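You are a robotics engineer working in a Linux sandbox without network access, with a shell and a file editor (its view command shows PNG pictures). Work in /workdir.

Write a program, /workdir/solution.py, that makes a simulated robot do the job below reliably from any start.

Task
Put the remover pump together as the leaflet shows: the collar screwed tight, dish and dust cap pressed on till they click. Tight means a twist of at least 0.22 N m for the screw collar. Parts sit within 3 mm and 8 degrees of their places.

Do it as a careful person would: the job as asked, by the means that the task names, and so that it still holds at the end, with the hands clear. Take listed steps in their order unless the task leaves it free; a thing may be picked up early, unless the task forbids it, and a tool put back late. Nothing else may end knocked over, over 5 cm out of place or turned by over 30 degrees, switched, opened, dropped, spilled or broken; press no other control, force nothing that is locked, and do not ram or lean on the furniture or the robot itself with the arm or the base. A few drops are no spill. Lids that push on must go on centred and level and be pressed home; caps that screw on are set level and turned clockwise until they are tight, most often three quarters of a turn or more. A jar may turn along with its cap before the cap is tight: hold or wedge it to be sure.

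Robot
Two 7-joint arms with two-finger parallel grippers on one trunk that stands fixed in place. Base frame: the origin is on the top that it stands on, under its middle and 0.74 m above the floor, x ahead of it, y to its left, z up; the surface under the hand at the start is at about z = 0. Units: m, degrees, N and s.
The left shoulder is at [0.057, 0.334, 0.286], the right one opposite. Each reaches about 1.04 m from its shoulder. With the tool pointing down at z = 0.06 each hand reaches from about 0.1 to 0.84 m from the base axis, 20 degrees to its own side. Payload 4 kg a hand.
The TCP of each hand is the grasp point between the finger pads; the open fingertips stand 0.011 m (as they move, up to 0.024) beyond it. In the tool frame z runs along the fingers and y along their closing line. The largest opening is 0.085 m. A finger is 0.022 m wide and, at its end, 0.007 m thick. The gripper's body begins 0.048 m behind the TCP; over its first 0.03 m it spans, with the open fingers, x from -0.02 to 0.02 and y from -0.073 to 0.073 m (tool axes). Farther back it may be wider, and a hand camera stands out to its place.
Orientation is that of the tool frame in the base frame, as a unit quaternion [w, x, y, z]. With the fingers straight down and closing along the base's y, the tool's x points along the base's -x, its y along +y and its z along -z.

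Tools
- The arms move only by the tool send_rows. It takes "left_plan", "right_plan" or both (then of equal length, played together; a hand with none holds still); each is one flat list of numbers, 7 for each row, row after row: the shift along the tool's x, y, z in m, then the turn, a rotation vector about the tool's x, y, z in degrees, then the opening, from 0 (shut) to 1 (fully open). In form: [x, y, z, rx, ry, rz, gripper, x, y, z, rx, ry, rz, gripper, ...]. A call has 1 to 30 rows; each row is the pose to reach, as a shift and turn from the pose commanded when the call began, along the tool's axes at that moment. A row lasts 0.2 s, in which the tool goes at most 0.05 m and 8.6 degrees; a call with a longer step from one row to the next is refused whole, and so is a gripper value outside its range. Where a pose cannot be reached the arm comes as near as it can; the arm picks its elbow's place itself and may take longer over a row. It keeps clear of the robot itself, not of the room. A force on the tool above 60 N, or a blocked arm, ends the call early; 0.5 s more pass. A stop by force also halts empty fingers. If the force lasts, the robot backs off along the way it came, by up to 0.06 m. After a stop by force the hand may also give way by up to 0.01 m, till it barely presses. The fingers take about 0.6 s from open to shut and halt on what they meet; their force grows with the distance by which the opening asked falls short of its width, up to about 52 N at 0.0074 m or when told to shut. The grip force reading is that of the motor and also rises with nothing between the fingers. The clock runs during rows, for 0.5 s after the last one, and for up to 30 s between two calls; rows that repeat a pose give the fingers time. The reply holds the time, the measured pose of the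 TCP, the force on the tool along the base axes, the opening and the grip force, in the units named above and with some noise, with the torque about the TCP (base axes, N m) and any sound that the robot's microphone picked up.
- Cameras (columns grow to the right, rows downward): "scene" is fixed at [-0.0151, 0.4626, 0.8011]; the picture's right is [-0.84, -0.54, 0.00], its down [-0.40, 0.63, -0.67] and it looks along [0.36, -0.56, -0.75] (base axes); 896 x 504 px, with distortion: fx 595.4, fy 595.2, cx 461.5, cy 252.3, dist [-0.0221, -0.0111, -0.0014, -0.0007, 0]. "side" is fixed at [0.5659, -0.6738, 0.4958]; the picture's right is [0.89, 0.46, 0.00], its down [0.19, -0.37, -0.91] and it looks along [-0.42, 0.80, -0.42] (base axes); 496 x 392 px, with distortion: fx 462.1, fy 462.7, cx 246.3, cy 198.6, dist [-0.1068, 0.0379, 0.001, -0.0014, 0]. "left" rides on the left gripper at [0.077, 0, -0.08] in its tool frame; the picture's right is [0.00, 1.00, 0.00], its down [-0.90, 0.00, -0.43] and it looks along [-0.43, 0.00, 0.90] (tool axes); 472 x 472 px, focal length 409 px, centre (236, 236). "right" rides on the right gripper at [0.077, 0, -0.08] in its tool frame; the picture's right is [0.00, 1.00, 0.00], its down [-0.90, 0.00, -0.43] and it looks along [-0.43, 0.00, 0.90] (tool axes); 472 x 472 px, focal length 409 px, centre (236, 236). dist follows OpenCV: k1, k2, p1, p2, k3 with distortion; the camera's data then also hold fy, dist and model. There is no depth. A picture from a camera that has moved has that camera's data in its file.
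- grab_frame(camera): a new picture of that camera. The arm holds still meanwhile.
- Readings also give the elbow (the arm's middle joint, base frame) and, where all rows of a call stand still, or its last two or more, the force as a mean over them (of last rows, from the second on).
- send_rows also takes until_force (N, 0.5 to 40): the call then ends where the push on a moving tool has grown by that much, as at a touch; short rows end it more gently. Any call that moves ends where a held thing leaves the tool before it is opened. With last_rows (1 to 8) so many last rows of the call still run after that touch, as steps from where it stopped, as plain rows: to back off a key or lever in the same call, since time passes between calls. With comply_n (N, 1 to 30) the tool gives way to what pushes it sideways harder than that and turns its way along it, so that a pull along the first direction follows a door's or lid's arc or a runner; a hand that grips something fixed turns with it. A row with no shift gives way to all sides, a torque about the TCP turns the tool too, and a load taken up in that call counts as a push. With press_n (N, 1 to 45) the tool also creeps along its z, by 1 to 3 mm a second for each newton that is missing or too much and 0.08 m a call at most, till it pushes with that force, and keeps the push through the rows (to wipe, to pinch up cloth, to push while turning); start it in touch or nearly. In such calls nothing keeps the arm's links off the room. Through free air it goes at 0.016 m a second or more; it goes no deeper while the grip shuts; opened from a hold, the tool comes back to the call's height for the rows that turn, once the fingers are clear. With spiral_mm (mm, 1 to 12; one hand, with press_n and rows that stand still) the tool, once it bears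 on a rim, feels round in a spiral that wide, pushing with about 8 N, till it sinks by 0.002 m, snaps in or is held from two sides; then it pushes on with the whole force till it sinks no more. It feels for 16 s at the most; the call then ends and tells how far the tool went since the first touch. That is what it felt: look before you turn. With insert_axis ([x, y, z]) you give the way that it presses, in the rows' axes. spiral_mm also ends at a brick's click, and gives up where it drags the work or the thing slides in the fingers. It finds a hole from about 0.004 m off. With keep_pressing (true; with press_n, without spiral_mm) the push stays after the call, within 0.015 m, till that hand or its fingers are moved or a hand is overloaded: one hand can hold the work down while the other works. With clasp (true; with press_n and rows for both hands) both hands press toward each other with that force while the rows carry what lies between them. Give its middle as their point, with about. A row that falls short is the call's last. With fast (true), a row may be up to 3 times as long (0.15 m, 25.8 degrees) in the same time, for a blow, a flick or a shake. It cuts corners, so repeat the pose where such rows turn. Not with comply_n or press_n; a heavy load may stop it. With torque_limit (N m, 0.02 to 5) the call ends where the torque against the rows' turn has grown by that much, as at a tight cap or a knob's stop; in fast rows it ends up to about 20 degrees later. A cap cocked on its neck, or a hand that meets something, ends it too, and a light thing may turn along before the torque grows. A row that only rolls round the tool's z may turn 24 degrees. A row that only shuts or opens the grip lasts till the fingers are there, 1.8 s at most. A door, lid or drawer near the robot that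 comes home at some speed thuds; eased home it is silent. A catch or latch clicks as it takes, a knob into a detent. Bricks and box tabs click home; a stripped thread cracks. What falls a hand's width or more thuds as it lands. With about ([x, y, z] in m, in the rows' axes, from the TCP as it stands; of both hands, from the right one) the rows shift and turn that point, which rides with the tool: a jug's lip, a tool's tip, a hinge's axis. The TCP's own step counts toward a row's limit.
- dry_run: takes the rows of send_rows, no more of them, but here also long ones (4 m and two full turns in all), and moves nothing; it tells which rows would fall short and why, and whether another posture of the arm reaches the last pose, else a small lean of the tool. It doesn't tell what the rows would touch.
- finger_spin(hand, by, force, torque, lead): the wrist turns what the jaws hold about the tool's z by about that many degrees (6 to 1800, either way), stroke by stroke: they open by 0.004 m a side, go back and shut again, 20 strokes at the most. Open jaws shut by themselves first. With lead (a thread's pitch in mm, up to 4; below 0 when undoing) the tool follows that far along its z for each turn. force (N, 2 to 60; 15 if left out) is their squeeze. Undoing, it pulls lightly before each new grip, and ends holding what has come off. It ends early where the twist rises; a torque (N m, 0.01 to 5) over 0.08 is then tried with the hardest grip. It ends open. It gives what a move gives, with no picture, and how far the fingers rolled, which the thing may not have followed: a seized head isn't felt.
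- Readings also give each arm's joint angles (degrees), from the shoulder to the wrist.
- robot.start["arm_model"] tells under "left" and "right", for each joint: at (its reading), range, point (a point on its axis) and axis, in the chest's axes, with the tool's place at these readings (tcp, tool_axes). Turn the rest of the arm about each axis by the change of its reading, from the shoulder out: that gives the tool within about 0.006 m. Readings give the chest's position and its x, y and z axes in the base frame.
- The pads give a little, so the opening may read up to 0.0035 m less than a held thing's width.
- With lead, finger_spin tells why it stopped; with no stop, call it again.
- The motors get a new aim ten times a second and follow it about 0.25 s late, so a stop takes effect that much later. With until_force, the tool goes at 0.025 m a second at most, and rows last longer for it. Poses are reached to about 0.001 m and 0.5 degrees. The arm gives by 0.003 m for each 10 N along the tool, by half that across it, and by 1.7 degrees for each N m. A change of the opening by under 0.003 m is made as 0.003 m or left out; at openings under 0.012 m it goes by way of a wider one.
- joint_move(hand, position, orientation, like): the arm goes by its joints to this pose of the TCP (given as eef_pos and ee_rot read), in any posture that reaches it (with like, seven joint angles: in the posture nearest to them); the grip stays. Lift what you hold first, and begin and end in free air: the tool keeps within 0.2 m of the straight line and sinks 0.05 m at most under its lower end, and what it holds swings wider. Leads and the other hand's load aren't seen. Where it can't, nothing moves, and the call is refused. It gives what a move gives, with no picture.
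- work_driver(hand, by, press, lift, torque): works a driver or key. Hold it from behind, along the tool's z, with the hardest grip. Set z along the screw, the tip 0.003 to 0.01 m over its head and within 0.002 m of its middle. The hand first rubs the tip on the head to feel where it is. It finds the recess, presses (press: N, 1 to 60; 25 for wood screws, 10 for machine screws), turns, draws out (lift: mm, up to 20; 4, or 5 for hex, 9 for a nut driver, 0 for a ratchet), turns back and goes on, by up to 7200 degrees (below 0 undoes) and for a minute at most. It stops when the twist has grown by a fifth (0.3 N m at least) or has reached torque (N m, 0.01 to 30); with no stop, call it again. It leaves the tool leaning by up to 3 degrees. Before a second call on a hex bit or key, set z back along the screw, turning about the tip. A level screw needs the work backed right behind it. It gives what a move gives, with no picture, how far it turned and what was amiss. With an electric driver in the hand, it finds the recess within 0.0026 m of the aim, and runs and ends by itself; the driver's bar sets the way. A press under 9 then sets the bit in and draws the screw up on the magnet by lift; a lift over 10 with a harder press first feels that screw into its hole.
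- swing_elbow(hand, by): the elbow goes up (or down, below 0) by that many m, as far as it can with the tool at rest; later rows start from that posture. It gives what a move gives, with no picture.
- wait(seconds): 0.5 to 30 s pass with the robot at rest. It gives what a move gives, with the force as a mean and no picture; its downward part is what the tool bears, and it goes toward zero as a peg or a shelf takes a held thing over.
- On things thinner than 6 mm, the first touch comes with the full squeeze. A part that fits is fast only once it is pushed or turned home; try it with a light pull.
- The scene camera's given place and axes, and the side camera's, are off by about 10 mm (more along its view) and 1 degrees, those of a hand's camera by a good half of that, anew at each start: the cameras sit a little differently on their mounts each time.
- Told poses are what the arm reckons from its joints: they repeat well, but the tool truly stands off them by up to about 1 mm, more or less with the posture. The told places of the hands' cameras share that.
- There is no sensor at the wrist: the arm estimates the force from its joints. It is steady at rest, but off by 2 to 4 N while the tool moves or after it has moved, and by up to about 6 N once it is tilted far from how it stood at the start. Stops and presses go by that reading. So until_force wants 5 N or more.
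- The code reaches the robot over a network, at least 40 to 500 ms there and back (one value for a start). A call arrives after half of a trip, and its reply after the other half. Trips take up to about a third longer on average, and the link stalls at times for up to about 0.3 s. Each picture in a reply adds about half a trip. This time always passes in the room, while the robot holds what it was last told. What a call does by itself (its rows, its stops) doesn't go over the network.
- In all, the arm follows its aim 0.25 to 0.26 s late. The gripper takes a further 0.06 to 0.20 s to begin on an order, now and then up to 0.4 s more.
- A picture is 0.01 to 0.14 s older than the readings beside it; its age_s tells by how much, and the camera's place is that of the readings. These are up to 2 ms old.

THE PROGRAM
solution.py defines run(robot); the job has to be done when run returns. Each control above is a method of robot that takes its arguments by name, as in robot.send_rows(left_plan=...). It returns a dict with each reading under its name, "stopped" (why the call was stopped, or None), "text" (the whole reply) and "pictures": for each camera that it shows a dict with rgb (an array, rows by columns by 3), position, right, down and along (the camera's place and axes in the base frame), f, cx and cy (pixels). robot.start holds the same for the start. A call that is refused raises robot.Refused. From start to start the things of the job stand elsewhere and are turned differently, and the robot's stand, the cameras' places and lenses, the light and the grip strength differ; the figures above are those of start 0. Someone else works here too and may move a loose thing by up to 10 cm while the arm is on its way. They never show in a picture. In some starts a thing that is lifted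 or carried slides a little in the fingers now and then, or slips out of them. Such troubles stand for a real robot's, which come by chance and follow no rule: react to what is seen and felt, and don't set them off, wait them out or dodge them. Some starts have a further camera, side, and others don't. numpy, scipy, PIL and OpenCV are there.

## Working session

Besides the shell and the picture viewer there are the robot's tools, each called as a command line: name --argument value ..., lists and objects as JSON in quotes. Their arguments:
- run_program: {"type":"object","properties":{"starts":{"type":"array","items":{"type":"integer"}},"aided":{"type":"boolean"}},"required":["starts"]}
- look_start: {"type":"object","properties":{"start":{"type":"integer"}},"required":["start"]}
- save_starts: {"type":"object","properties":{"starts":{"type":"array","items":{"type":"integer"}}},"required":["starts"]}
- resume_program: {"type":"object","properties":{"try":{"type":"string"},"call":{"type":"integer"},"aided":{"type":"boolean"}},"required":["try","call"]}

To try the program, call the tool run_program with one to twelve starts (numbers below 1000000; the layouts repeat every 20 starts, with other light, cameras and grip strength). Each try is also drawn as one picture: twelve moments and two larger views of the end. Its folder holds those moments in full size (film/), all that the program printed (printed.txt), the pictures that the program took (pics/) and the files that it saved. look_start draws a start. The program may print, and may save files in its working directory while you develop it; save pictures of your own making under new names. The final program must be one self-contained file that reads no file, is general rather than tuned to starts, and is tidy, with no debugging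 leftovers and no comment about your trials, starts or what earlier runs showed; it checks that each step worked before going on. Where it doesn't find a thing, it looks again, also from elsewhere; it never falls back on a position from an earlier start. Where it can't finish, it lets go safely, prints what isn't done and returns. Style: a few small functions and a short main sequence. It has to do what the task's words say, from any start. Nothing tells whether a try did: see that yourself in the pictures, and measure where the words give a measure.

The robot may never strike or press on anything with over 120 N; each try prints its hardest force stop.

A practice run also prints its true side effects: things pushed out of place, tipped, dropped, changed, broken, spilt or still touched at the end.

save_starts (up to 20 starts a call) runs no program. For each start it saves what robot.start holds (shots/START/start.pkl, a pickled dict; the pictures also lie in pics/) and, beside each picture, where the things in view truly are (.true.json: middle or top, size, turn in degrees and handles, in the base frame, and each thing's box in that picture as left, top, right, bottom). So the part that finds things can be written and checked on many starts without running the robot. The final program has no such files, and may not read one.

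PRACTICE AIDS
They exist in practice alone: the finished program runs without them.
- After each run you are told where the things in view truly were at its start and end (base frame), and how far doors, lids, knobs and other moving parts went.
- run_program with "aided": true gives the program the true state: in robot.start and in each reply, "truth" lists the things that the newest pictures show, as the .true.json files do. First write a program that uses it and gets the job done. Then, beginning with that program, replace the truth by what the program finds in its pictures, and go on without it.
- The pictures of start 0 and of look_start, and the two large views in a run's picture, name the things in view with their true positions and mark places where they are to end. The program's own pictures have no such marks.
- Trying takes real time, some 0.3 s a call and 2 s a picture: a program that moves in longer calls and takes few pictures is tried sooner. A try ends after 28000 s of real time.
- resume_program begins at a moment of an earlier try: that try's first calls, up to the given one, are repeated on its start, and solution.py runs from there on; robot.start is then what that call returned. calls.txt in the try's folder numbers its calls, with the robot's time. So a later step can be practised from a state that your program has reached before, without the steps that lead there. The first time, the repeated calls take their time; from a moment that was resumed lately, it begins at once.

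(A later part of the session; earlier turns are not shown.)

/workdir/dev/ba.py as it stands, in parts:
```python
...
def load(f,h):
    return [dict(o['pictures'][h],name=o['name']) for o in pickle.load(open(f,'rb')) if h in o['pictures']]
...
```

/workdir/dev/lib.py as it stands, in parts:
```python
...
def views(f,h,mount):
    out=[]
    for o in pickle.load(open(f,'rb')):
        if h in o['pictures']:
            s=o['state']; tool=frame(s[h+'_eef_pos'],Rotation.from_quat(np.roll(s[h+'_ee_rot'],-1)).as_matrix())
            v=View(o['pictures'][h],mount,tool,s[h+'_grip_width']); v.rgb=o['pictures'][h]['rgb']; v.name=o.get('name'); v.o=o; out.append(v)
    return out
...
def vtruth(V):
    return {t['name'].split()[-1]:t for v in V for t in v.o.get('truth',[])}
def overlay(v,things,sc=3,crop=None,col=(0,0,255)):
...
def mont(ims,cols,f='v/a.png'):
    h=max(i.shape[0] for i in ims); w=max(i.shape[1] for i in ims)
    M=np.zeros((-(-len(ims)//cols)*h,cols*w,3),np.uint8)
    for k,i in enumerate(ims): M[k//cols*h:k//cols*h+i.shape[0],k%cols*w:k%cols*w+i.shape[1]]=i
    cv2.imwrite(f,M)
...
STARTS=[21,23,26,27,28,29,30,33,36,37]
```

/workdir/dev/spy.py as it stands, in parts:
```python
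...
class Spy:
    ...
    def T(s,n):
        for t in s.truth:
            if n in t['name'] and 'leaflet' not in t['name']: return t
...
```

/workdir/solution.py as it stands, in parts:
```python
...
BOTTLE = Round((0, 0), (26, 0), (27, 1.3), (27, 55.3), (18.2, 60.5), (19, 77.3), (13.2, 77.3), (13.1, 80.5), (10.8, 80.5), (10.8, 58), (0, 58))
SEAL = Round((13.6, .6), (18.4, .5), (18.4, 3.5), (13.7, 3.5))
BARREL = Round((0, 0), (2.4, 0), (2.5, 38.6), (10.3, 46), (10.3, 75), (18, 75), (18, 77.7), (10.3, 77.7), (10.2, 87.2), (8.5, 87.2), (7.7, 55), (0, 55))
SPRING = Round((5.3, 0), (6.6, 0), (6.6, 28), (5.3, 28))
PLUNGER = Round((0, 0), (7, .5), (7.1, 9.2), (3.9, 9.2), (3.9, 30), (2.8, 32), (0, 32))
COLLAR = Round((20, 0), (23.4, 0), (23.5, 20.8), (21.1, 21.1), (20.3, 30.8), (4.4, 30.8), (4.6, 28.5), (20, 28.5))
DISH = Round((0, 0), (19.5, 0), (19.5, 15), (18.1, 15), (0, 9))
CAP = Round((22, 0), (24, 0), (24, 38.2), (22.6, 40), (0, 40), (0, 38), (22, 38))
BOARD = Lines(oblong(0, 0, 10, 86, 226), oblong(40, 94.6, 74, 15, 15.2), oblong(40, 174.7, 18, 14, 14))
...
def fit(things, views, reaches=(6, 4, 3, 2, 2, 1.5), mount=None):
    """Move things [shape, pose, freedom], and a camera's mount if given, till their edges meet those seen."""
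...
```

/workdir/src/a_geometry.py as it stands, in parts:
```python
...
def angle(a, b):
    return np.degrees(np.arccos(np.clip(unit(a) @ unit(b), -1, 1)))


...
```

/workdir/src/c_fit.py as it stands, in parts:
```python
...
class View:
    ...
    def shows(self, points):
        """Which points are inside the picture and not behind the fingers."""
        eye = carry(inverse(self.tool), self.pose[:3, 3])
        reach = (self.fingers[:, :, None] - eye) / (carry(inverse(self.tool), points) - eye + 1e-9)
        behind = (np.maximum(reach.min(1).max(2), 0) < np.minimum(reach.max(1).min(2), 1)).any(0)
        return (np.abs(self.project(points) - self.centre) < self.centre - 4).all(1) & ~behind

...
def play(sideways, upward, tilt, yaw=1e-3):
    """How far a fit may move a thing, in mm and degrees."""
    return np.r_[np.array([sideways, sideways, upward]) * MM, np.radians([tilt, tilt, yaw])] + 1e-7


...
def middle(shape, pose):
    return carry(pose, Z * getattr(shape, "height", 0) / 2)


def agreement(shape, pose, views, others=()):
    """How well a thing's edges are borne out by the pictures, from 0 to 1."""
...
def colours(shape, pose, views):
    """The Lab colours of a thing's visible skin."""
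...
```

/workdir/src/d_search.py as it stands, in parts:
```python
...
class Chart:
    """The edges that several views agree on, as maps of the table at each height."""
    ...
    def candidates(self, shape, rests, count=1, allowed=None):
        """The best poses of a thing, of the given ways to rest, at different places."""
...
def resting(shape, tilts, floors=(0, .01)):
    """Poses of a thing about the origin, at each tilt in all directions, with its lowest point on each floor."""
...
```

View /workdir/v/b.png

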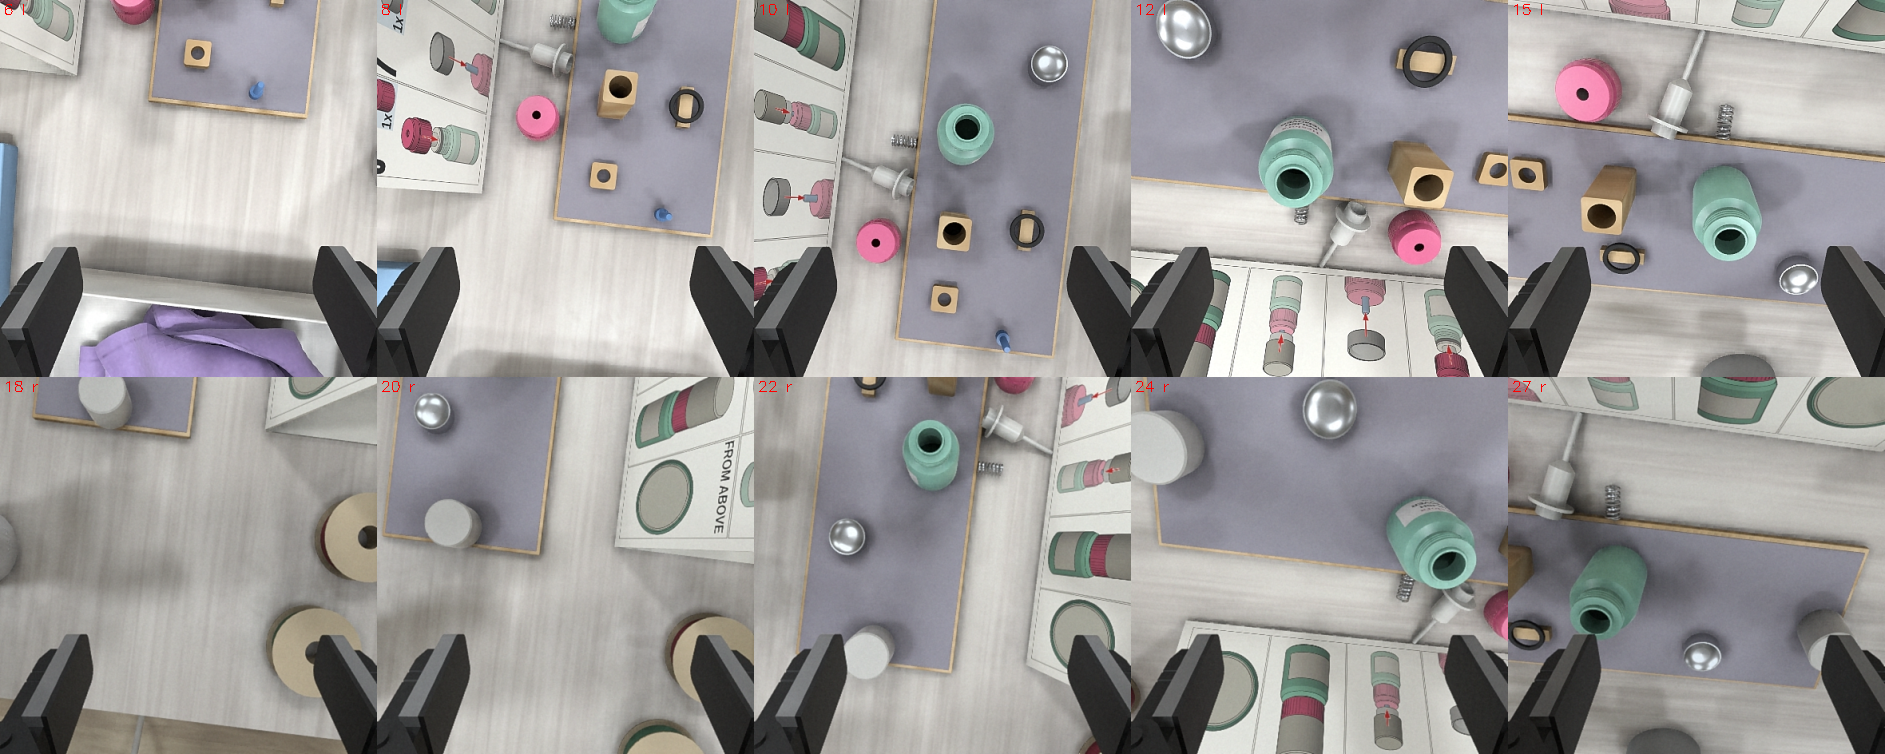

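View /workdir/v/a.png

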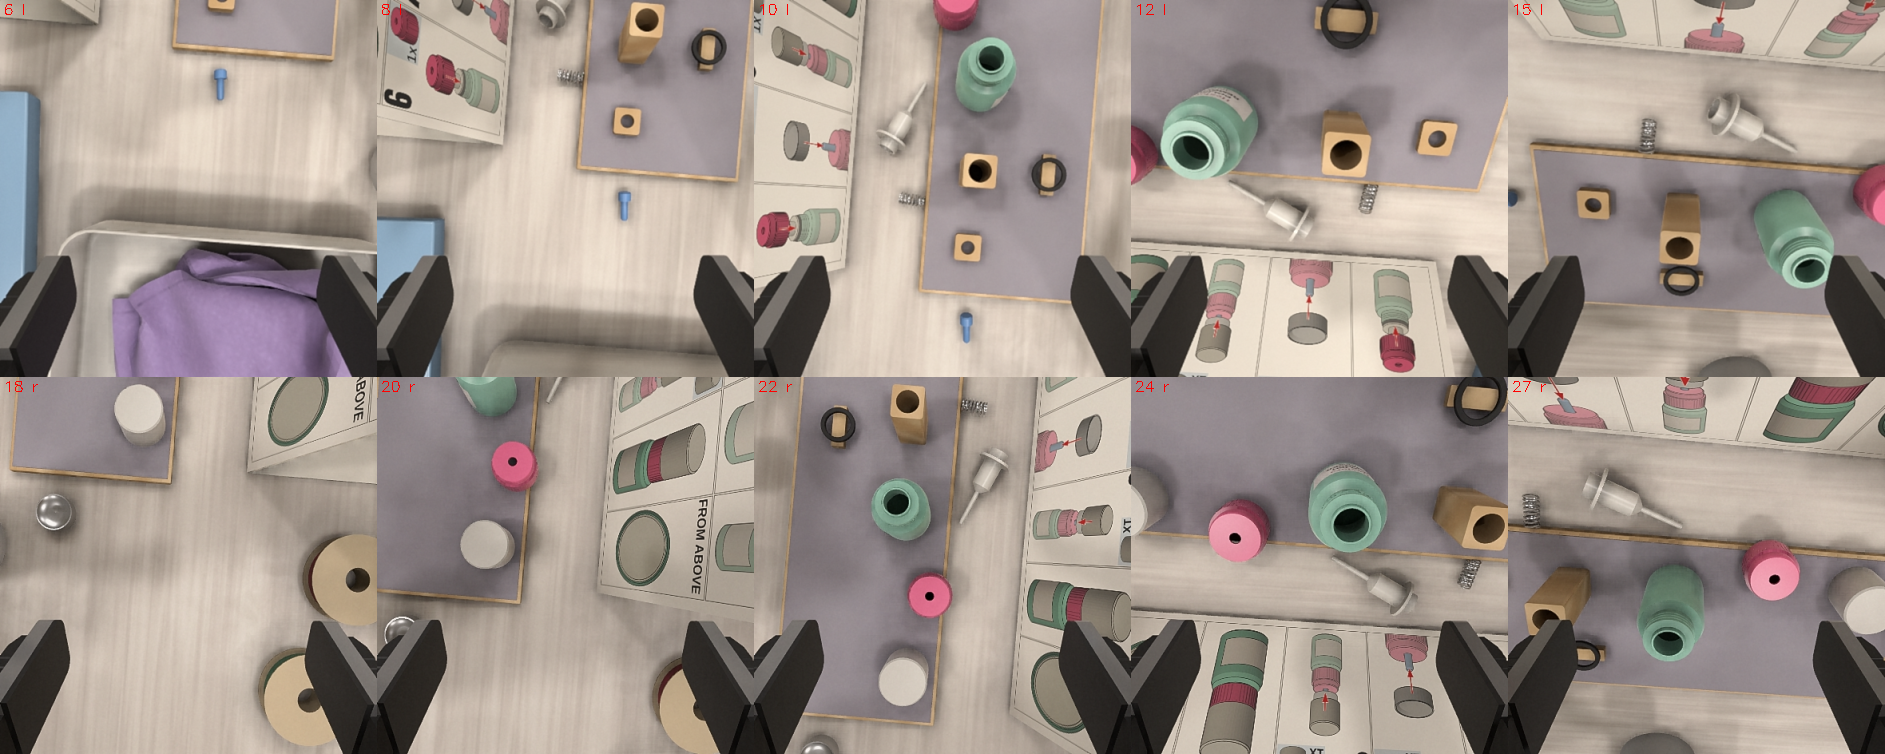

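```bash
cd /workdir && cat > dev/t4.py <<'EOF'
exec(open('dev/lib.py').read())
cal=pickle.load(open('dev/cal.pkl','rb'))
P={'seal':(SEAL,resting(SEAL,(0,),(0,.01,.018))+resting(SEAL,(20,),(0,.01))),
'collar':(COLLAR,resting(COLLAR,(0,18,90,180))),
'plunger':(PLUNGER,resting(PLUNGER,(0,97))),
'barrel':(BARREL,resting(BARREL,(68,77,86),(0,))+resting(BARREL,(77,),(.01,))),
'cap':(CAP,resting(CAP,(0,16,90,180))),
'dish':(DISH,resting(DISH,(0,22,180))),
'spring':(SPRING,resting(SPRING,(0,90)))}
print({k:len(v[1]) for k,v in P.items()})
for s in STARTS[int(sys.argv[1])::2]:
    V=[]
    for h in('left','right'):
        m=cal[s,h][0]; W=views(f'runs/022_start{s}/log.pkl',h,m); V.append(W)
    if s==21:
        m=V[1][0].mount; m[:]=np.eye(4); fit([(BOARD,cal[s,'left'][1],play(0,0,0)),(BOTTLE,cal[s,'left'][2],play(0,0,0))],V[1],(30,14,6,4,3,2,2,1.5),m)
    A=V[0]+V[1]; T=vtruth(A); C=Chart(V[0][:3]+V[1][:3])
    for n,(sh,rests) in P.items():
        t0=time.time(); cs=C.candidates(sh,rests,6); t1=time.time(); out=[]
        for c in cs:
            p=fit([(sh,c,play(4,4,10,0))],A,(5,4,3,2,1.5))[0]
            e=np.linalg.norm(middle(sh,p)-T[n]['centre'])*1e3
            col=colours(sh,p,A)
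            out.append(('*' if e<6 else '')+'%.2f'%agreement(sh,p,A)+(' e%.1f t%.0f/%.0f c%s s%.0f'%(e,angle(p[:3,2],Z),T[n]['tilt'],np.median(col,0).round(),col[:,0].std()) if e<6 else ''))
        print(s,n,'%.1f %.1fs'%(t1-t0,time.time()-t1),' | '.join(out))
EOF
(python3 dev/t4.py 0 > /tmp/o0 & python3 dev/t4.py 1 > /tmp/o1; wait); cat /tmp/o0 /tmp/o1 | sort -s -k2,2
```

```text
{'seal': 25, 'collar': 102, 'plunger': 46, 'barrel': 227, 'cap': 116, 'dish': 32, 'spring': 42}
{'seal': 25, 'collar': 102, 'plunger': 46, 'barrel': 227, 'cap': 116, 'dish': 32, 'spring': 42}
21 barrel 2.9 0.7s *0.43 e0.7 t85/85 c[59.  0. -0.] s13 | 0.11 | 0.15 | 0.25 | 0.31 | 0.14
26 barrel 3.0 0.7s *0.52 e0.9 t79/79 c[64. -1.  2.] s15 | 0.16 | 0.24 | 0.22 | 0.17 | 0.22
28 barrel 2.9 0.7s *0.61 e1.2 t77/78 c[64.  1. -0.] s13 | 0.17 | 0.31 | 0.24 | 0.23 | 0.14
30 barrel 2.9 0.8s *0.53 e1.1 t93/92 c[55.  1. -1.] s12 | 0.19 | 0.15 | 0.25 | 0.19 | 0.19
36 barrel 2.8 0.7s *0.43 e1.7 t77/76 c[62. -1.  0.] s13 | 0.12 | 0.23 | 0.22 | 0.19 | 0.08
23 barrel 2.7 0.6s *0.52 e1.3 t79/78 c[58.  6. 11.] s15 | 0.23 | 0.17 | 0.25 | 0.29 | 0.14
27 barrel 3.1 0.6s *0.52 e1.5 t85/85 c[64.  1.  7.] s14 | 0.27 | 0.24 | 0.16 | 0.18 | 0.21
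29 barrel 3.0 0.6s *0.54 e0.9 t79/78 c[57.  1.  4.] s15 | 0.25 | 0.24 | 0.17 | 0.19 | 0.18
33 barrel 2.9 0.7s *0.54 e0.5 t76/76 c[56.  1.  5.] s16 | 0.27 | 0.22 | 0.18 | 0.14 | 0.20
37 barrel 2.8 0.7s *0.51 e0.5 t80/79 c[64.  1.  7.] s13 | 0.16 | 0.18 | 0.27 | 0.21 | 0.21
21 cap 1.1 0.6s *0.77 e0.5 t0/0 c[56.  1. -2.] s15 | 0.56 | 0.26 | 0.26 | 0.35 | 0.25
26 cap 1.1 0.5s *0.69 e1.3 t1/0 c[56. -0.  1.] s15 | 0.48 | 0.28 | 0.45 | 0.26 | 0.34
28 cap 1.1 0.5s *0.71 e0.8 t0/0 c[55.  2. -4.] s16 | 0.60 | 0.23 | 0.24 | 0.26 | 0.20
30 cap 1.1 0.5s 0.61 | *0.67 e1.3 t0/0 c[60.  1. -1.] s17 | 0.23 | 0.43 | 0.36 | 0.45
36 cap 1.2 0.6s *0.67 e1.2 t0/0 c[64. -1. -0.] s15 | 0.52 | 0.24 | 0.34 | 0.37 | 0.28
23 cap 1.1 0.6s *0.77 e0.5 t1/0 c[63.  6.  9.] s16 | 0.43 | 0.28 | 0.06 | 0.21 | 0.26
27 cap 1.0 0.5s *0.68 e0.5 t0/0 c[59.  2.  7.] s14 | 0.64 | 0.40 | 0.25 | 0.27 | 0.24
29 cap 1.2 0.5s *0.72 e1.7 t0/0 c[51.  1.  4.] s14 | 0.48 | 0.27 | 0.17 | 0.41 | 0.38
33 cap 1.1 0.5s *0.73 e1.3 t0/0 c[57.  1.  3.] s17 | 0.54 | 0.25 | 0.39 | 0.35 | 0.15
37 cap 1.2 0.5s *0.77 e1.2 t0/0 c[57.  2.  6.] s15 | 0.55 | 0.23 | 0.38 | 0.36 | 0.25
21 collar 1.3 0.7s *0.69 e0.6 t14/14 c[41. 31. -1.] s11 | 0.38 | 0.29 | 0.37 | 0.19 | 0.10
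26 collar 1.4 0.7s *0.78 e0.6 t0/0 c[50. 34.  1.] s13 | 0.37 | 0.32 | 0.24 | 0.36 | 0.35
28 collar 1.3 0.6s *0.73 e1.2 t0/0 c[40. 30. -3.] s15 | 0.34 | 0.25 | 0.23 | 0.31 | 0.33
30 collar 1.5 0.6s *0.75 e1.9 t0/0 c[41. 30. -4.] s15 | 0.44 | 0.32 | 0.35 | 0.38 | 0.28
36 collar 1.3 0.6s *0.65 e2.0 t19/18 c[45. 35. -2.] s11 | 0.40 | 0.31 | 0.35 | 0.13 | 0.18
23 collar 1.3 0.6s *0.75 e0.9 t1/0 c[49. 36. 10.] s16 | 0.41 | 0.16 | 0.30 | 0.19 | 0.20
27 collar 1.3 0.7s *0.76 e0.6 t0/0 c[47. 35.  5.] s12 | 0.35 | 0.32 | 0.22 | 0.38 | 0.21
29 collar 1.2 0.6s *0.73 e1.0 t1/0 c[42. 30.  4.] s12 | 0.22 | 0.27 | 0.22 | 0.29 | 0.31
33 collar 1.2 0.6s *0.72 e0.8 t22/23 c[48. 36.  3.] s12 | 0.20 | 0.32 | 0.32 | 0.37 | 0.36
37 collar 1.3 0.6s *0.75 e1.3 t0/0 c[43. 32.  5.] s14 | 0.20 | 0.32 | 0.25 | 0.33 | 0.40
21 dish 0.2 0.3s *0.77 e0.4 t1/0 c[54.  1. -4.] s20 | 0.66 | 0.50 | 0.41 | 0.43 | 0.38
26 dish 0.2 0.3s *0.75 e0.7 t1/0 c[56. -0. -2.] s20 | 0.67 | 0.71 | 0.43 | 0.35 | 0.24
28 dish 0.2 0.3s *0.71 e1.4 t2/0 c[52.  2. -4.] s18 | 0.62 | 0.56 | 0.30 | 0.32 | 0.40
30 dish 0.2 0.4s 0.61 | *0.54 e1.8 t27/27 c[51.  1. -3.] s13 | 0.45 | 0.32 | 0.29 | 0.29
36 dish 0.2 0.4s *0.78 e0.6 t2/0 c[59. -0. -4.] s20 | 0.58 | 0.47 | 0.39 | 0.32 | 0.39
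23 dish 0.2 0.4s *0.75 e0.4 t3/0 c[56.  4.  4.] s20 | 0.61 | 0.51 | 0.41 | 0.33 | 0.32
27 dish 0.2 0.4s *0.76 e0.7 t0/0 c[53.  1.  2.] s20 | 0.67 | 0.51 | 0.52 | 0.41 | 0.40
29 dish 0.2 0.3s 0.62 | 0.65 | *0.61 e1.0 t15/16 c[46.  1.  3.] s15 | 0.35 | 0.24 | 0.38
33 dish 0.2 0.3s 0.61 | *0.71 e1.8 t1/0 c[55. -0.  3.] s14 | 0.53 | 0.43 | 0.32 | 0.22
37 dish 0.2 0.4s 0.65 | *0.65 e0.8 t1/0 c[47.  1.  4.] s17 | 0.43 | 0.53 | 0.51 | 0.27
21 plunger 0.2 0.3s *0.62 e0.5 t0/0 c[ 45.   1. -21.] s10 | 0.37 | 0.20 | 0.16 | 0.22 | 0.19
26 plunger 0.2 0.3s *0.60 e0.5 t0/0 c[ 47.   2. -24.] s12 | 0.35 | 0.21 | 0.21 | 0.19 | 0.20
28 plunger 0.2 0.3s 0.33 | 0.36 | 0.25 | 0.21 | 0.26 | 0.15
30 plunger 0.2 0.3s 0.36 | 0.23 | 0.22 | *0.61 e1.6 t0/0 c[ 34.   3. -22.] s8 | 0.24 | 0.19
36 plunger 0.2 0.3s *0.53 e2.0 t1/0 c[ 49.   1. -24.] s9 | 0.34 | 0.22 | 0.21 | 0.17 | 0.19
23 plunger 0.2 0.3s *0.56 e0.9 t0/0 c[ 54.   1. -18.] s9 | 0.38 | 0.20 | 0.22 | 0.22 | 0.17
27 plunger 0.2 0.3s *0.64 e0.5 t0/0 c[ 40.   1. -17.] s11 | 0.36 | 0.26 | 0.22 | 0.21 | 0.20
29 plunger 0.2 0.3s *0.65 e1.1 t2/0 c[ 47.   0. -17.] s12 | 0.27 | 0.36 | 0.23 | 0.20 | 0.18
33 plunger 0.2 0.3s *0.63 e1.5 t0/0 c[ 47.   0. -15.] s11 | 0.34 | 0.23 | 0.22 | 0.19 | 0.18
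37 plunger 0.2 0.3s *0.44 e0.6 t100/98 c[ 57.  -0. -16.] s11 | 0.38 | 0.20 | 0.22 | 0.22 | 0.25
21 seal 0.3 0.4s 0.65 | *0.75 e0.7 t1/0 c[20.  1. -2.] s8 | 0.45 | 0.27 | 0.26 | 0.36
26 seal 0.4 0.4s *0.80 e0.6 t2/0 c[24.  1. -1.] s9 | 0.55 | 0.48 | 0.30 | 0.30 | 0.36
28 seal 0.3 0.4s 0.66 | *0.74 e0.8 t1/0 c[22.  1. -1.] s9 | 0.38 | 0.26 | 0.32 | 0.14
30 seal 0.3 0.4s *0.73 e0.9 t2/0 c[18.  1. -2.] s9 | 0.51 | 0.43 | 0.28 | 0.28 | 0.25
36 seal 0.3 0.4s 0.61 | *0.72 e0.6 t5/0 c[22.  1. -2.] s10 | 0.46 | 0.29 | 0.37 | 0.31
23 seal 0.3 0.3s 0.60 | *0.74 e0.8 t3/0 c[26.  3.  2.] s9 | 0.47 | 0.31 | 0.27 | 0.19
27 seal 0.3 0.4s 0.55 | *0.77 e0.6 t6/0 c[23.  1.  1.] s9 | 0.48 | 0.38 | 0.29 | 0.33
29 seal 0.3 0.4s *0.75 e0.8 t1/0 c[21.  1.  1.] s9 | 0.64 | 0.43 | 0.28 | 0.33 | 0.31
33 seal 0.3 0.4s *0.73 e1.5 t1/0 c[23.  1.  1.] s10 | 0.59 | 0.46 | 0.25 | 0.21 | 0.33
37 seal 0.3 0.4s *0.76 e1.1 t1/0 c[21.  2.  2.] s10 | 0.47 | 0.54 | 0.25 | 0.28 | 0.33
21 spring 0.1 0.3s 0.48 | *0.48 e1.2 t1/0 c[46.  1. -3.] s14 | 0.49 | 0.49 | 0.46 | 0.52
26 spring 0.2 0.3s 0.38 | 0.33 | 0.40 | 0.41 | 0.26 | 0.34
28 spring 0.2 0.3s 0.51 | 0.40 | *0.45 e1.1 t2/0 c[52.  1. -3.] s15 | 0.35 | 0.42 | 0.46
30 spring 0.2 0.3s 0.52 | 0.45 | 0.43 | 0.37 | 0.31 | 0.28
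36 spring 0.1 0.3s 0.47 | 0.44 | 0.44 | 0.21 | 0.35 | 0.23
23 spring 0.1 0.3s 0.49 | 0.48 | 0.24 | 0.58 | 0.46 | 0.21
27 spring 0.2 0.3s 0.51 | 0.20 | 0.30 | 0.47 | 0.44 | 0.28
29 spring 0.2 0.3s 0.54 | 0.17 | 0.39 | 0.47 | 0.21 | 0.28
33 spring 0.2 0.3s 0.51 | 0.48 | 0.31 | 0.14 | 0.38 | 0.22
37 spring 0.2 0.3s 0.48 | 0.49 | 0.37 | 0.15 | 0.27 | 0.41
```

```bash
cd /workdir && cat > dev/t5.py <<'EOF'
exec(open('dev/lib.py').read())
cal=pickle.load(open('dev/cal.pkl','rb'))
ims=[]
for s in (26,37,28,30,23):
    A=[v for h in('left','right') for v in views(f'runs/022_start{s}/log.pkl',h,cal[s,h][0])]
    T=vtruth(A); c=np.array(T['spring']['centre']); row=[overlay(v,[],4,(c,30)) for v in A if v.shows(c[None])[0]][:6]
    ims+=row+[row[0]*0]*(6-len(row))
mont(ims,6)
EOF
python3 dev/t5.py; ls runs; grep -n "spring" runs/01*/trace.txt | head
```

```text
002_start0
003_start0
004_start0
005_start0
005_start3
005_start6
005_start8
006_start0
007_start0
008_start0
009_start0
010_start0
011_start0
012_start0
013_start0
014_start0
015_start0
016_start0
017_start0
018_start0
019_start0
020_start0
021_start0
022_start21
022_start23
022_start26
022_start27
022_start28
022_start29
022_start30
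022_start33
022_start36
022_start37
runs/016_start0/trace.txt:39:## spring [273.05 -49.12  10.5 ] [-0.   0.  57.3]
runs/016_start0/trace.txt:46:## truth spring ([0.327, 0.0, 0.125], 61.0, 1, [0.014, 0.013, 0.028])
runs/016_start0/trace.txt:52:## truth spring ([0.327, 0.0, 0.101], 61.0, 1, [0.014, 0.013, 0.028])
runs/016_start0/trace.txt:56:## truth spring ([0.327, 0.0, 0.08], 61.0, 0, [0.014, 0.013, 0.028])
```

View /workdir/v/a.png

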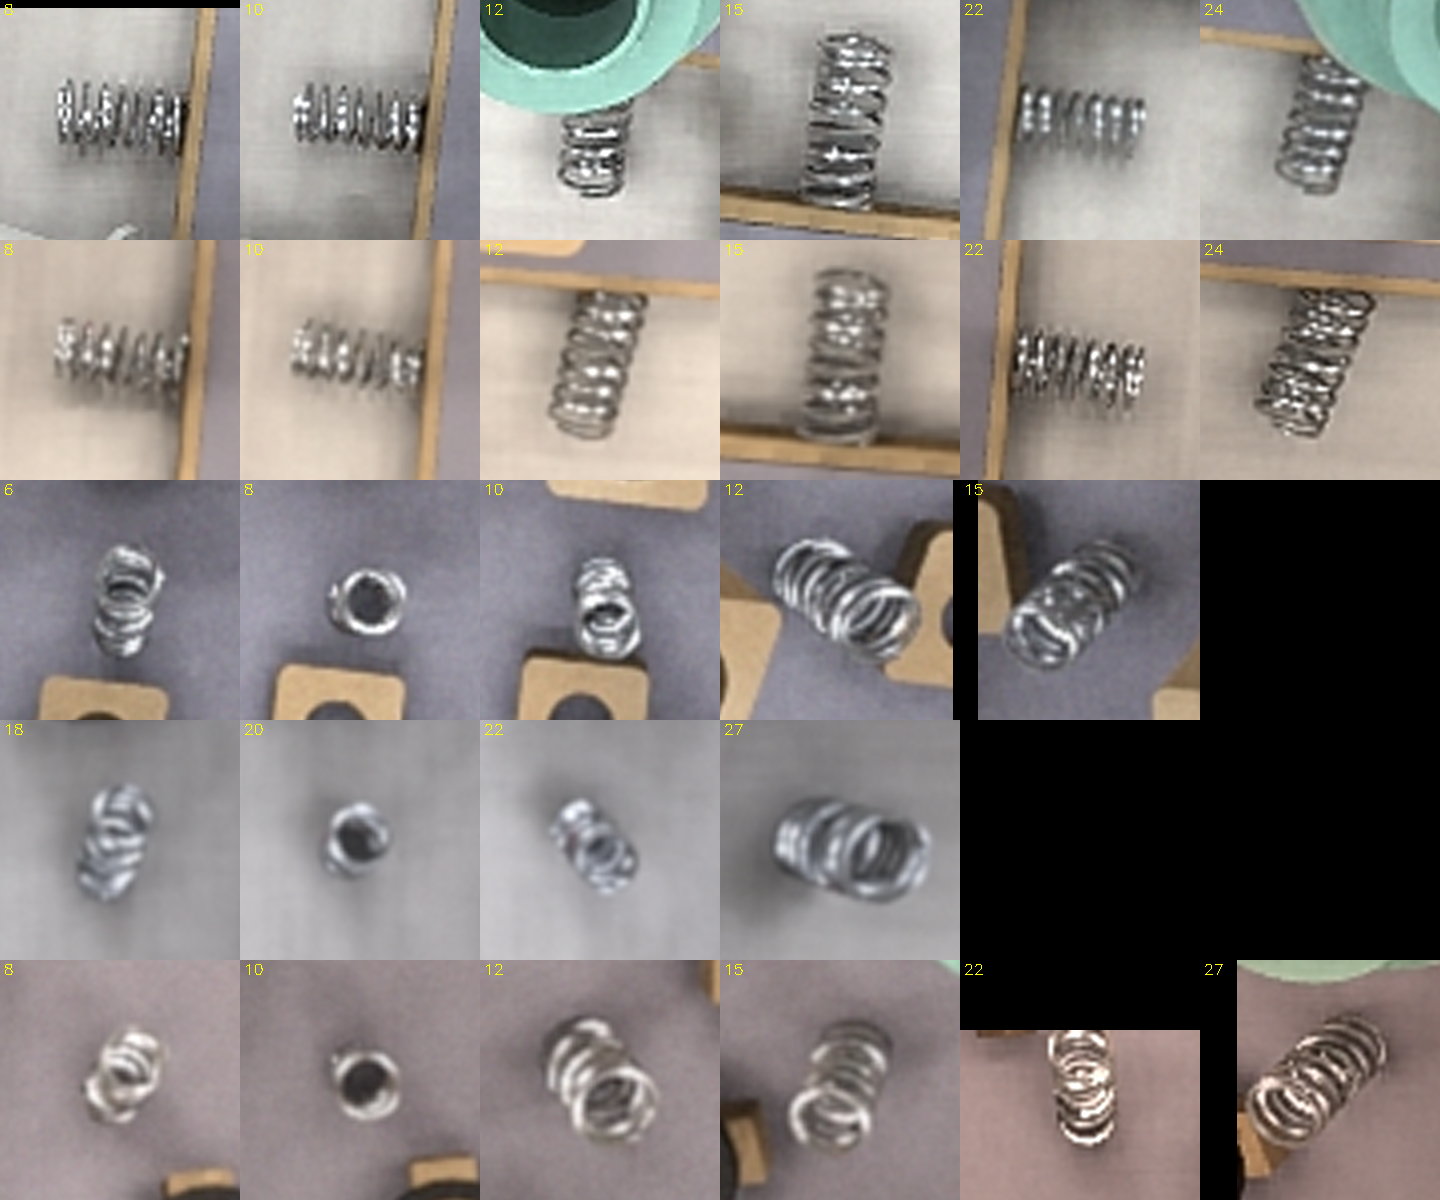

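```bash
cd /workdir && grep -rh -A3 "dry" runs/*/trace.txt runs/*/printed.txt 2>/dev/null | cut -c1-400 | head -20; cat dev/e2.py dev/e3.py; head -c 1500 runs/004_start0/printed.txt; echo; head -c 1200 runs/003_start0/printed.txt
```

```text
def run(robot):
    b=Bot(robot)
    T={t['name']:np.array(t['centre']) for t in robot.start['truth']}
    b.move('right',[.35,-.35,.3],down())
    def shot(h,name):
        o=b.shot(h,name); o['state']=b.last; o['name']=name
    # overviews
    for k,(y,x) in enumerate(((.2,.28),(.05,.28))):
        b.look('left',[x,y,0],.36,0,-25); shot('left',f'ov{k}')
    for n,s in (('pump barrel','barrel'),('pump plunger','plunger'),('neck seal','seal')):
        for k,(yaw,pitch,d) in enumerate(((0,0,.17),(-90,0,.17),(0,-22,.17))):
            b.look('left',T[n],d,yaw,pitch); shot('left',f'{s}{k}')
    b.move('left',[.25,.2,.25],down())
    for k,(yaw,pitch,d) in enumerate(((0,0,.16),(0,-25,.16),(0,35,.16),(-60,50,.16))):
        b.look('left',T['pump bottle']+[0,0,.035],d,yaw,pitch); shot('left',f'bottle{k}')
    b.move('left',[.25,.2,.25],down())
    b.look('left',T['screw collar'],.2,0,0); shot('left','collar0')
    b.move('left',[.3,.3,.3],down())
    for n,s in (('dust cap','cap'),('coil spring','spring'),('pump dish','dish')):
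        for k,(yaw,pitch,d) in enumerate(((0,0,.18),(0,30,.18),(0,-22,.2))):
            b.look('right',T[n],d,yaw,pitch); shot('right',f'{s}{k}')
    b.move('right',[.35,-.3,.36],down())
    pickle.dump(b.log,open('log.pkl','wb'))
def run(robot):
    b=Bot(robot)
    def shot(h,name):
        o=b.shot(h,name); o['state']=b.last; o['name']=name
    b.move('left',[.3,.35,.3],down())
    tgt=np.array([.3,-.05,.2])
    for i in range(6): b.move('right',tgt,down())
    for i in range(2):
        o=b.call('wait',seconds=1.0); print(o['right_eef_pos'],o['right_ee_rot'],o['right_force'])
    for d in (.0002,.0002,.0002,.0002,.0005,.0005,-.0005,-.0005,-.0005,-.001,.001,.003,-.003):
        o=b.call('send_rows',right_plan=[d,0,0,0,0,0,1]); print(d,o['right_eef_pos'],o['right_ee_rot'],o['right_force'])
    for d in (.0002,.0002,.0002,.0002,.0005,.0005,-.0005,-.0005,-.0005,-.001,.001,.003,-.003):
        o=b.call('send_rows',right_plan=[0,d,0,0,0,0,1]); print(d,o['right_eef_pos'],o['right_ee_rot'],o['right_force'])
    o=b.call('dry_run',left_plan=[0,0,0,0,0,90,1,0,0,.9,0,0,90,1]); print({k:v for k,v in o.items() if k!='truth'})
    R=down(-90,64.5); 
    p=np.array([.3,-.05,.28])-R@(CAM_P+CAM_A*.36)
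    o=b.call('joint_move',hand='left',position=list(p),orientation=Rquat(R)); print(o['text'])
    shot('left','g0')
    b.move('right',tgt,down(90)); shot('left','g1')
    b.move('right',tgt,down(90),grip=.5); b.move('right',tgt,down(90),grip=.5); shot('left','g2');shot('right','f1')
    b.move('right',tgt,down(90),grip=0); b.move('right',tgt,down(90),grip=0); shot('left','g3');shot('right','f2')
    b.move('right',tgt,down(180),grip=0); shot('left','g4')
    shot('side','s')
    pickle.dump(b.log,open('log.pkl','wb'))
left move [0.3  0.35 0.3 ] err [-0.1  0.4  0.2] 0.26 None [] 1.8
right move [ 0.3  -0.05  0.2 ] err [-0.5 -0.2 -0.2] 0.11 None [] 4.1
right move [ 0.3  -0.05  0.2 ] err [0.3 0.  0. ] 0.16 None [] 4.9
right move [ 0.3  -0.05  0.2 ] err [ 0.3  0.  -0.1] 0.36 None [] 5.7
right move [ 0.3  -0.05  0.2 ] err [-0.2  0.9  0.6] 0.26 None [] 6.5
right move [ 0.3  -0.05  0.2 ] err [ 0.  -0.6 -0.2] 0.26 None [] 7.3
right move [ 0.3  -0.05  0.2 ] err [ 0.  -0.4  0. ] 0.32 None [] 8.1
[0.3, -0.0503, 0.2] [-0.002, 0.0, 1.0, 0.002] [-0.1, 0.2, -0.5]
[0.3, -0.0503, 0.2] [-0.002, 0.0, 1.0, 0.002] [-0.2, 0.2, -0.5]
0.0002 [0.3, -0.0503, 0.2] [-0.002, 0.0, 1.0, 0.002] [-0.1, 0.1, -0.5]
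0.0002 [0.3, -0.0504, 0.2] [-0.002, 0.0, 1.0, 0.002] [-0.1, 0.2, -0.5]
0.0002 [0.2994, -0.0496, 0.2002] [-0.001, 0.0, 1.0, 0.002] [0.0, -0.2, 0.1]
0.0002 [0.2994, -0.0497, 0.2002] [-0.002, 0.0, 1.0, 0.002] [0.0, -0.3, 0.1]
0.0005 [0.2986, -0.0504, 0.1998] [-0.002, 0.0, 1.0, 0.002] [0.3, 0.2, -0.1]
0.0005 [0.2986, -0.0503, 0.1999] [-0.002, 0.0, 1.0, 0.002] [0.3, 0.1, -0.1]
-0.0005 [0.2986, -0.0503, 0.1998] [-0.002, 0.0, 1.0, 0.002] [0.3, 0.1, -0.1]
-0.0005 [0.2986, -0.0503, 0.1999] [-0.002, 0.0, 1.0, 0.002] [0.4, 0.2, 0.0]
-0.0005 [0.2993, -0.0497, 0.2] [-0.002, 0.0, 1.0, 0.002] [0.5, 0.0, -0.2]
-0.001 [0.3011, -0.05, 0.1999] [-0.001, 0.0, 1.0, 0.002] [0.6, 0.0, 0.1]
0.001 [0.2998, -0.0505, 0.1998] [-0.002, 0.0, 1.0, 0.002] [0.4, -0.2, -0.2]
0.003 [0.297, -0.0499, 0.1997] [-0.001, 0.0, 1.0, 0.002] [-0.5, 0.1, -0.4]
right move [ 0.35 -0.35  0.3 ] err [-0.3  0.6 -0.4] 0.16 None [] 1.9
left move [0.313  0.2    0.2549] err [0.8 0.7 0.2] 0.18 None [] 4.0
left move [0.313  0.05   0.2549] err [ 0.4 -0.9 -0.5] 0.56 None [] 5.5
left move [0.2539 0.212  0.0925] err [-0.9  0.  -1.4] 0.41 None [] 7.5
left move [0.25   0.2081 0.0925] err [-0.2 -0.5  0.6] 0.5 None [] 11.4
left move [0.2811 0.212  0.0857] err [ 0.4  0.  -0.3] 0.35 None [] 14.6
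left move [0.2299 0.16   0.0995] err [-0.5 -0.3  0.3] 0.43 None [] 16.1
left move [0.226  0.1561 0.0995] err [ 0.  -0.   0.5] 0.26 None [] 19.4
left move [0.2571 0.16   0.0927] err [-0.1  0.4 -0.2] 0.45 None [] 22.5
left move [0.2399 0.081  0.0935] err [-0.7 -0.5 -0.4] 0.34 None [] 23.9
left move [0.236  0.0771 0.0935] err [0.9 0.7 0.2] 0.18 None [] 27.1
left move [0.2671 0.081  0.0867] err [-0.3 -0.6 -0.3] 0.26 None [] 30.3
left move [0.25 0.2  0.25] err [0.4 0.4 0.4] 0.26 None [] 33.3
left move [0.3342 0.001  0.1504] err [ 0.8 -0.1 -0.9] 0.34 None [] 36.1
left move [0.3607 0.001  0.1409] err [-0.2  0.8  0.9] 0.42 None [] 37.8
left move [0.2957 0.001  0.1435] err [ 0.3 -0.8  0.1] 0.32 None [] 40.8
left move [0.3039 0.0392 0.1337] err [ -4.9 -21.4   5.3] 34.02 None []
```

```bash
cd /workdir && cat dev/x5.py dev/x4.py dev/x7.py; cut -c1-260 runs/016_start0/trace.txt | sed -n 1,40p
```

```text
def main(r,L,R):
    bottle=frame([.3258,.0013,.0105]); up(L,.015); L.grip(.028)
    g=downward(bottle[:3,3]+Z*(.087+fingertip(.028)),97); L.move(g); L.look()
    for kw in (dict(press_n=8),dict(press_n=25),dict(press_n=15,spiral_mm=2)):
        L.send([L.aim]*10,**kw); L.look(); tr(r,'seal','bottle'); L.aim=L.pose; L.move(g); L.look(); tr(r,'seal','bottle')
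def main(r,L,R):
    L.opening=.007
    bottle=frame([.3256,.0014,.0105]); s=frame([.2361,.0812,.0335]); held=inverse(L.pose)@s
    def over(H,h,b): 
        p=H.pose@held; p=swing(p[:3,2],Z)@frame(axes=p[:3,:3]); p[:3,3]=b[:3,3]+Z*h; return p@inverse(held)
    up(L,.08); L.move(over(L,.086,bottle)); v=L.look()
    bottle,s=fit([[BOTTLE,bottle,FLAT],[SEAL,L.pose@held,FREE]],[v]); held=inverse(L.pose)@s; pr(r,'held',held); pr(r,'bottle',bottle)
    g=over(L,.083,bottle); L.settle(frame(OFF)@g); v=L.look(); pr(r,'seal',L.pose@held)
    L.move(frame(-Z*.008)@L.aim,stride=.001,until_force=5); L.look(); pr(r,'seal',L.pose@held); tr(r,'seal')
    L.grip(.016); L.look(); tr(r,'seal'); up(L,.02); v=L.look(); tr(r,'seal','bottle')
    pr(r,'seal',fit([[SEAL,frame(Z*.078)@bottle,FREE]],[v])[0])
def main(r,L,R):
    L.opening=0.03
    def st(): L.look(); c,b=r.T('collar'),r.T('bottle'); r.note('collar',c['centre'],c['yaw'],'bottle',b['centre'],b['yaw'],b['tilt'],'rel',(c['yaw']-b['yaw'])%360)
    def regrip():
        c=L.pose[:3,3]*[1,1,0]; z=L.pose[2,3]
        L.grip(.06); L.aim=L.pose; L.move(frame(Z*.025)@L.aim); L.aim=L.pose
        L.move(downward(c+Z*.125,190)); L.move(downward(c+Z*.1235,190)); L.grip(.03)
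    for k in range(2):
        regrip(); L.send([L.aim]*6,press_n=40)
        for j in range(9):
            a=L.aim=L.pose; L.send([a@turn(Z*x) for x in range(5,21,5)],press_n=40,torque_limit=.45); st()
            if L.readings['stopped']: return
1 l t=69.0 p=[324.9 0.6 158.6] F=[1.1 -0.8 0.0] M=[0.46 0.29 -0.02] w=28.5/0.0   q=[32 28 -26 103 15 52 18]
2 r t=73.5 p=[317.1 -585.5 283.0] F=[0.5 -0.4 -0.1] M=[0.03 0.15 -0.02] w=85.1/0.0   q=[-67 11 -26 100 4 70 55]
3 r t=74.5 p=[300.1 -620.5 279.7] F=[0.5 -0.8 -1.5] M=[0.15 0.14 -0.02] w=85.1/0.1   q=[-68 12 -21 98 5 70 45]
4 r t=76.7 p=[300.0 -620.4 280.1] F=[0.4 0.0 -0.3] M=[-0.05 0.06 -0.1] w=85.1/0.1   q=[-45 11 6 99 -1 69 52]
5 l t=77.7 p=[324.2 0.3 198.6] F=[-0.5 -0.6 -0.6] M=[0.27 -0.02 -0.05] w=28.5/0.0   q=[30 24 -28 99 13 58 20]
6 l t=81.1 p=[264.5 207.6 140.0] F=[-1.2 -1.4 1.5] M=[0.34 -0.11 -0.12] w=40.3/0.0   q=[-21 16 -62 135 23 39 139]
7 l t=82.4 p=[264.1 208.0 40.0] F=[1.1 -1.5 1.6] M=[0.53 0.11 -0.08] w=40.3/0.0   q=[9 30 -28 143 57 16 106]
8 l t=83.8 p=[264.2 207.7 40.2] F=[0.5 -2.4 0.6] M=[0.59 0.03 -0.13] w=20.0/19.7   q=[9 30 -28 143 57 16 106]
9 l t=85.5 p=[264.2 207.3 189.7] F=[-0.2 -0.6 -0.5] M=[0.26 -0.08 0.0] w=20.0/20.0   q=[-41 7 -76 129 9 49 156]
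10 l t=90.0 p=[297.8 104.2 219.1] F=[-1.6 1.5 0.0] M=[-0.15 -0.07 0.09] w=20.0/20.3   q=[10 12 -38 113 9 57 -15]
11 l t=90.8 p=[299.7 99.4 219.5] F=[-1.1 0.4 0.2] M=[0.11 0.03 0.0] w=20.0/19.8   q=[12 12 -36 112 9 57 -23]
12 l t=95.5 p=[300.1 4.6 200.7] F=[-0.3 1.3 1.4] M=[0.3 0.31 0.16] w=20.0/20.3   q=[-11 21 -41 136 -81 28 -34]
13 l t=96.2 p=[300.3 -0.1 200.1] F=[-0.8 -0.1 1.3] M=[0.29 0.13 0.19] w=20.0/20.0   q=[-12 23 -41 137 -88 28 -32]
14 r t=99.8 p=[298.9 -75.7 318.7] F=[0.3 0.5 0.6] M=[-0.09 -0.09 -0.26] w=45.1/0.1   q=[-5 -3 -29 113 -29 61 78]
15 r t=100.8 p=[299.9 -43.0 250.5] F=[0.0 0.9 0.5] M=[-0.13 0.08 -0.08] w=45.1/0.0   q=[0 5 -34 120 -27 43 74]
16 picture right 
## bar by right [300.49  13.32 136.  ] [  0.1  -25.1   51.51]
17 r t=102.0 p=[299.9 -31.9 228.7] F=[1.0 0.2 0.4] M=[0.02 0.1 -0.04] w=45.1/0.1   q=[2 8 -35 121 -25 38 71]
18 r t=104.0 p=[300.4 -31.9 228.8] F=[0.5 -0.5 0.6] M=[0.1 0.06 -0.07] w=19.6/20.5   q=[2 8 -35 121 -25 38 71]
19 l t=105.6 p=[300.3 -0.2 200.0] F=[-1.2 0.2 1.0] M=[0.22 0.08 0.24] w=45.1/0.1   q=[-11 24 -41 137 -87 28 -32]
20 l t=106.6 p=[299.8 46.4 238.9] F=[-0.4 -1.9 0.2] M=[0.48 -0.04 0.03] w=45.1/0.0   q=[-22 13 -38 136 -69 43 -47]
21 l t=111.0 p=[299.4 619.8 281.1] F=[-0.5 -1.8 0.8] M=[0.42 0.11 0.05] w=45.1/0.1   q=[-58 11 -9 99 1 69 48]
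22 l t=112.5 p=[300.2 620.2 279.6] F=[0.3 -1.0 1.6] M=[0.24 0.09 -0.03] w=45.1/0.1   q=[-46 11 5 99 -1 69 51]
23 r t=114.0 p=[327.0 0.6 200.0] F=[0.4 0.5 -0.2] M=[-0.16 -0.03 0.19] w=19.6/19.7   q=[36 23 -19 99 9 58 30]
24 picture right 
## held [ -0.16  -0.04 103.64] [ -0.25   0.03 -57.3 ]
25 r t=115.2 p=[326.2 1.2 159.3] F=[0.8 0.1 0.0] M=[0.01 0.12 0.03] w=19.6/19.8   q=[37 26 -18 103 11 51 28]
26 r t=117.8 p=[325.6 1.5 120.5] F=[1.4 -0.7 1.0] M=[0.05 0.15 0.13] w=19.6/19.8 {'until_force': 6}  q=[38 30 -17 105 13 45 26]
27 r t=119.1 p=[325.5 1.5 120.4] F=[1.3 -0.7 -0.4] M=[0.05 0.13 0.13] w=40.0/0.1   q=[38 30 -17 105 13 45 26]
28 r t=120.1 p=[325.2 1.6 150.8] F=[0.4 0.5 -0.4] M=[0.03 0.03 -0.14] w=40.0/0.1   q=[38 27 -18 103 11 50 27]
29 picture right 
## bar [325.64   0.72  16.6 ] [ 0.11  0.11 57.3 ]
## truth barrel ([0.326, 0.001, 0.061], -14.0, 0, [0.036, 0.036, 0.087])
## truth seal ([0.326, 0.001, 0.09], -78.0, 0, [0.037, 0.037, 0.004])
## truth bottle ([0.326, 0.0, 0.051], -82.0, 0, [0.054, 0.054, 0.081])
30 r t=122.8 p=[274.0 -49.9 162.6] F=[1.3 0.3 0.3] M=[0.04 0.27 -0.05] w=30.0/0.0   q=[19 23 -43 114 20 49 96]
31 r t=123.9 p=[273.7 -49.3 82.8] F=[0.7 0.7 0.6] M=[-0.11 0.08 0.01] w=30.0/0.1   q=[27 31 -33 120 29 36 87]
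32 picture right 
## spring [273.05 -49.12  10.5 ] [-0.   0.  57.3]
33 r t=125.0 p=[272.6 -49.7 52.4] F=[0.4 -0.7 0.2] M=[0.18 0.15 0.01] w=30.0/0.0   q=[31 35 -29 122 34 30 83]
```

```bash
cd /workdir && grep -n "short\|reach" runs/004_start0/printed.txt | cut -c1-900; sed -n 1,14p runs/022_start26/trace.txt | cut -c1-200; grep -h "stopped\|Stopped\|heard" runs/*/trace.txt | sed 's/.*w=//' | cut -c1-330 | sort | uniq | awk 'NR%3==0' | head -20
```

```text
36:{'stopped': None, 'text': 'left hand would fall short: row 1, 2 (row 1: joint 6, 7 at its end (1 is at the shoulder); short by 0.001 m and 5.0 degrees; no clear posture reaches the last pose from here)', 'left hand would fall short': 'row 1, 2 (row 1: joint 6, 7 at its end (1 is at the shoulder); short by 0.001 m and 5.0 degrees; no clear posture reaches the last pose from here)', 'pictures': {}}
1 l t=1.0 p=[416.9 192.7 442.9] F=[-0.2 -1.0 0.8] M=[0.17 -0.08 -0.11] w=85.3/0.0   q=[-23 20 -70 69 20 102 139]
2 l t=5.2 p=[300.1 620.5 340.4] F=[-0.4 0.2 -0.3] M=[0.1 -0.2 0.04] w=85.3/0.1   q=[-53 9 -2 90 0 80 69]
3 r t=6.2 p=[442.6 -124.6 413.3] F=[-0.4 -0.3 0.5] M=[0.01 -0.14 0.02] w=85.3/0.1   q=[3 20 -39 66 12 97 140]
4 r t=10.5 p=[300.0 -619.9 340.5] F=[0.9 -0.5 0.4] M=[0.18 0.01 -0.08] w=85.3/0.0   q=[-50 9 0 90 0 80 70]
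5 l t=13.4 p=[309.7 384.2 264.7] F=[-1.0 -0.4 -0.9] M=[0.24 0.05 0.09] w=85.3/0.1   q=[-50 6 -14 114 -19 75 133]
6 picture left 
7 l t=15.1 p=[340.4 249.9 265.7] F=[-0.9 -1.7 1.4] M=[0.42 -0.03 -0.08] w=85.3/0.1   q=[-35 3 -25 118 -26 66 112]
8 picture left 
9 l t=16.8 p=[299.6 115.2 265.1] F=[-1.2 -0.9 -2.2] M=[0.22 -0.03 0.04] w=85.3/0.1   q=[-21 -1 -38 122 -31 55 90]
10 picture left 
11 l t=20.4 p=[270.4 49.9 200.2] F=[-1.7 0.7 -0.6] M=[-0.15 -0.12 -0.1] w=85.3/0.0   q=[11 21 -54 111 20 57 104]
12 picture left 
13 l t=25.1 p=[333.8 50.4 200.2] F=[-1.4 1.1 -1.3] M=[-0.21 -0.21 -0.02] w=85.3/0.1   q=[35 19 -13 105 4 56 -34]
14 l t=26.1 p=[339.7 49.7 200.4] F=[-1.5 1.0 -0.6] M=[-0.11 -0.24 -0.14] w=85.3/0.0   q=[37 19 -9 104 3 56 -48]
10.0/14.0 {'until_force': 5} ["stopped in row 7 (left hand): the force on the tool changed by as much as was asked; the commanded pose now lies on the row's line as far along as the tool got"] q=[35 31 -24 107 18 44 13]
11.8/0.1 {'until_force': 6} ['stops so far: 1 the hardest at 60 N' "stopped in row 12 (left hand): the force on the tool changed by as much as was asked; the commanded pose now lies on the row's line as far along as the tool got"] q=[31 34 -30 100 21 51 18]
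35.2/0.3 {'until_force': 5} ["stopped in row 10 (left hand): the force on the tool changed by as much as was asked; the commanded pose now lies on the row's line as far along as the tool got"] q=[33 32 -25 106 18 44 14]
40.7/50.2 {'press_n': 40 'torque_limit': 0.45} ['stopped in row 3 (left hand): the torque grew by the amount asked; the commanded pose is now the measured one'] q=[20 40 -48 102 37 54 71]
46.6/51.5 {'press_n': 25 'torque_limit': 0.15} ['stopped in row 9 (left hand): the torque grew by the amount asked; the commanded pose is now the measured one'] q=[44 31 -9 106 7 43 -38]
48.1/51.3 {'press_n': 17} ['heard: snap' 'stops so far: 1 the hardest at 60 N'] q=[22 38 -45 98 32 57 69]
8.1/19.9 {'until_force': 5} ["stopped in row 10 (left hand): the force on the tool changed by as much as was asked; the commanded pose now lies on the row's line as far along as the tool got"] q=[25 32 -36 104 24 51 46]
```

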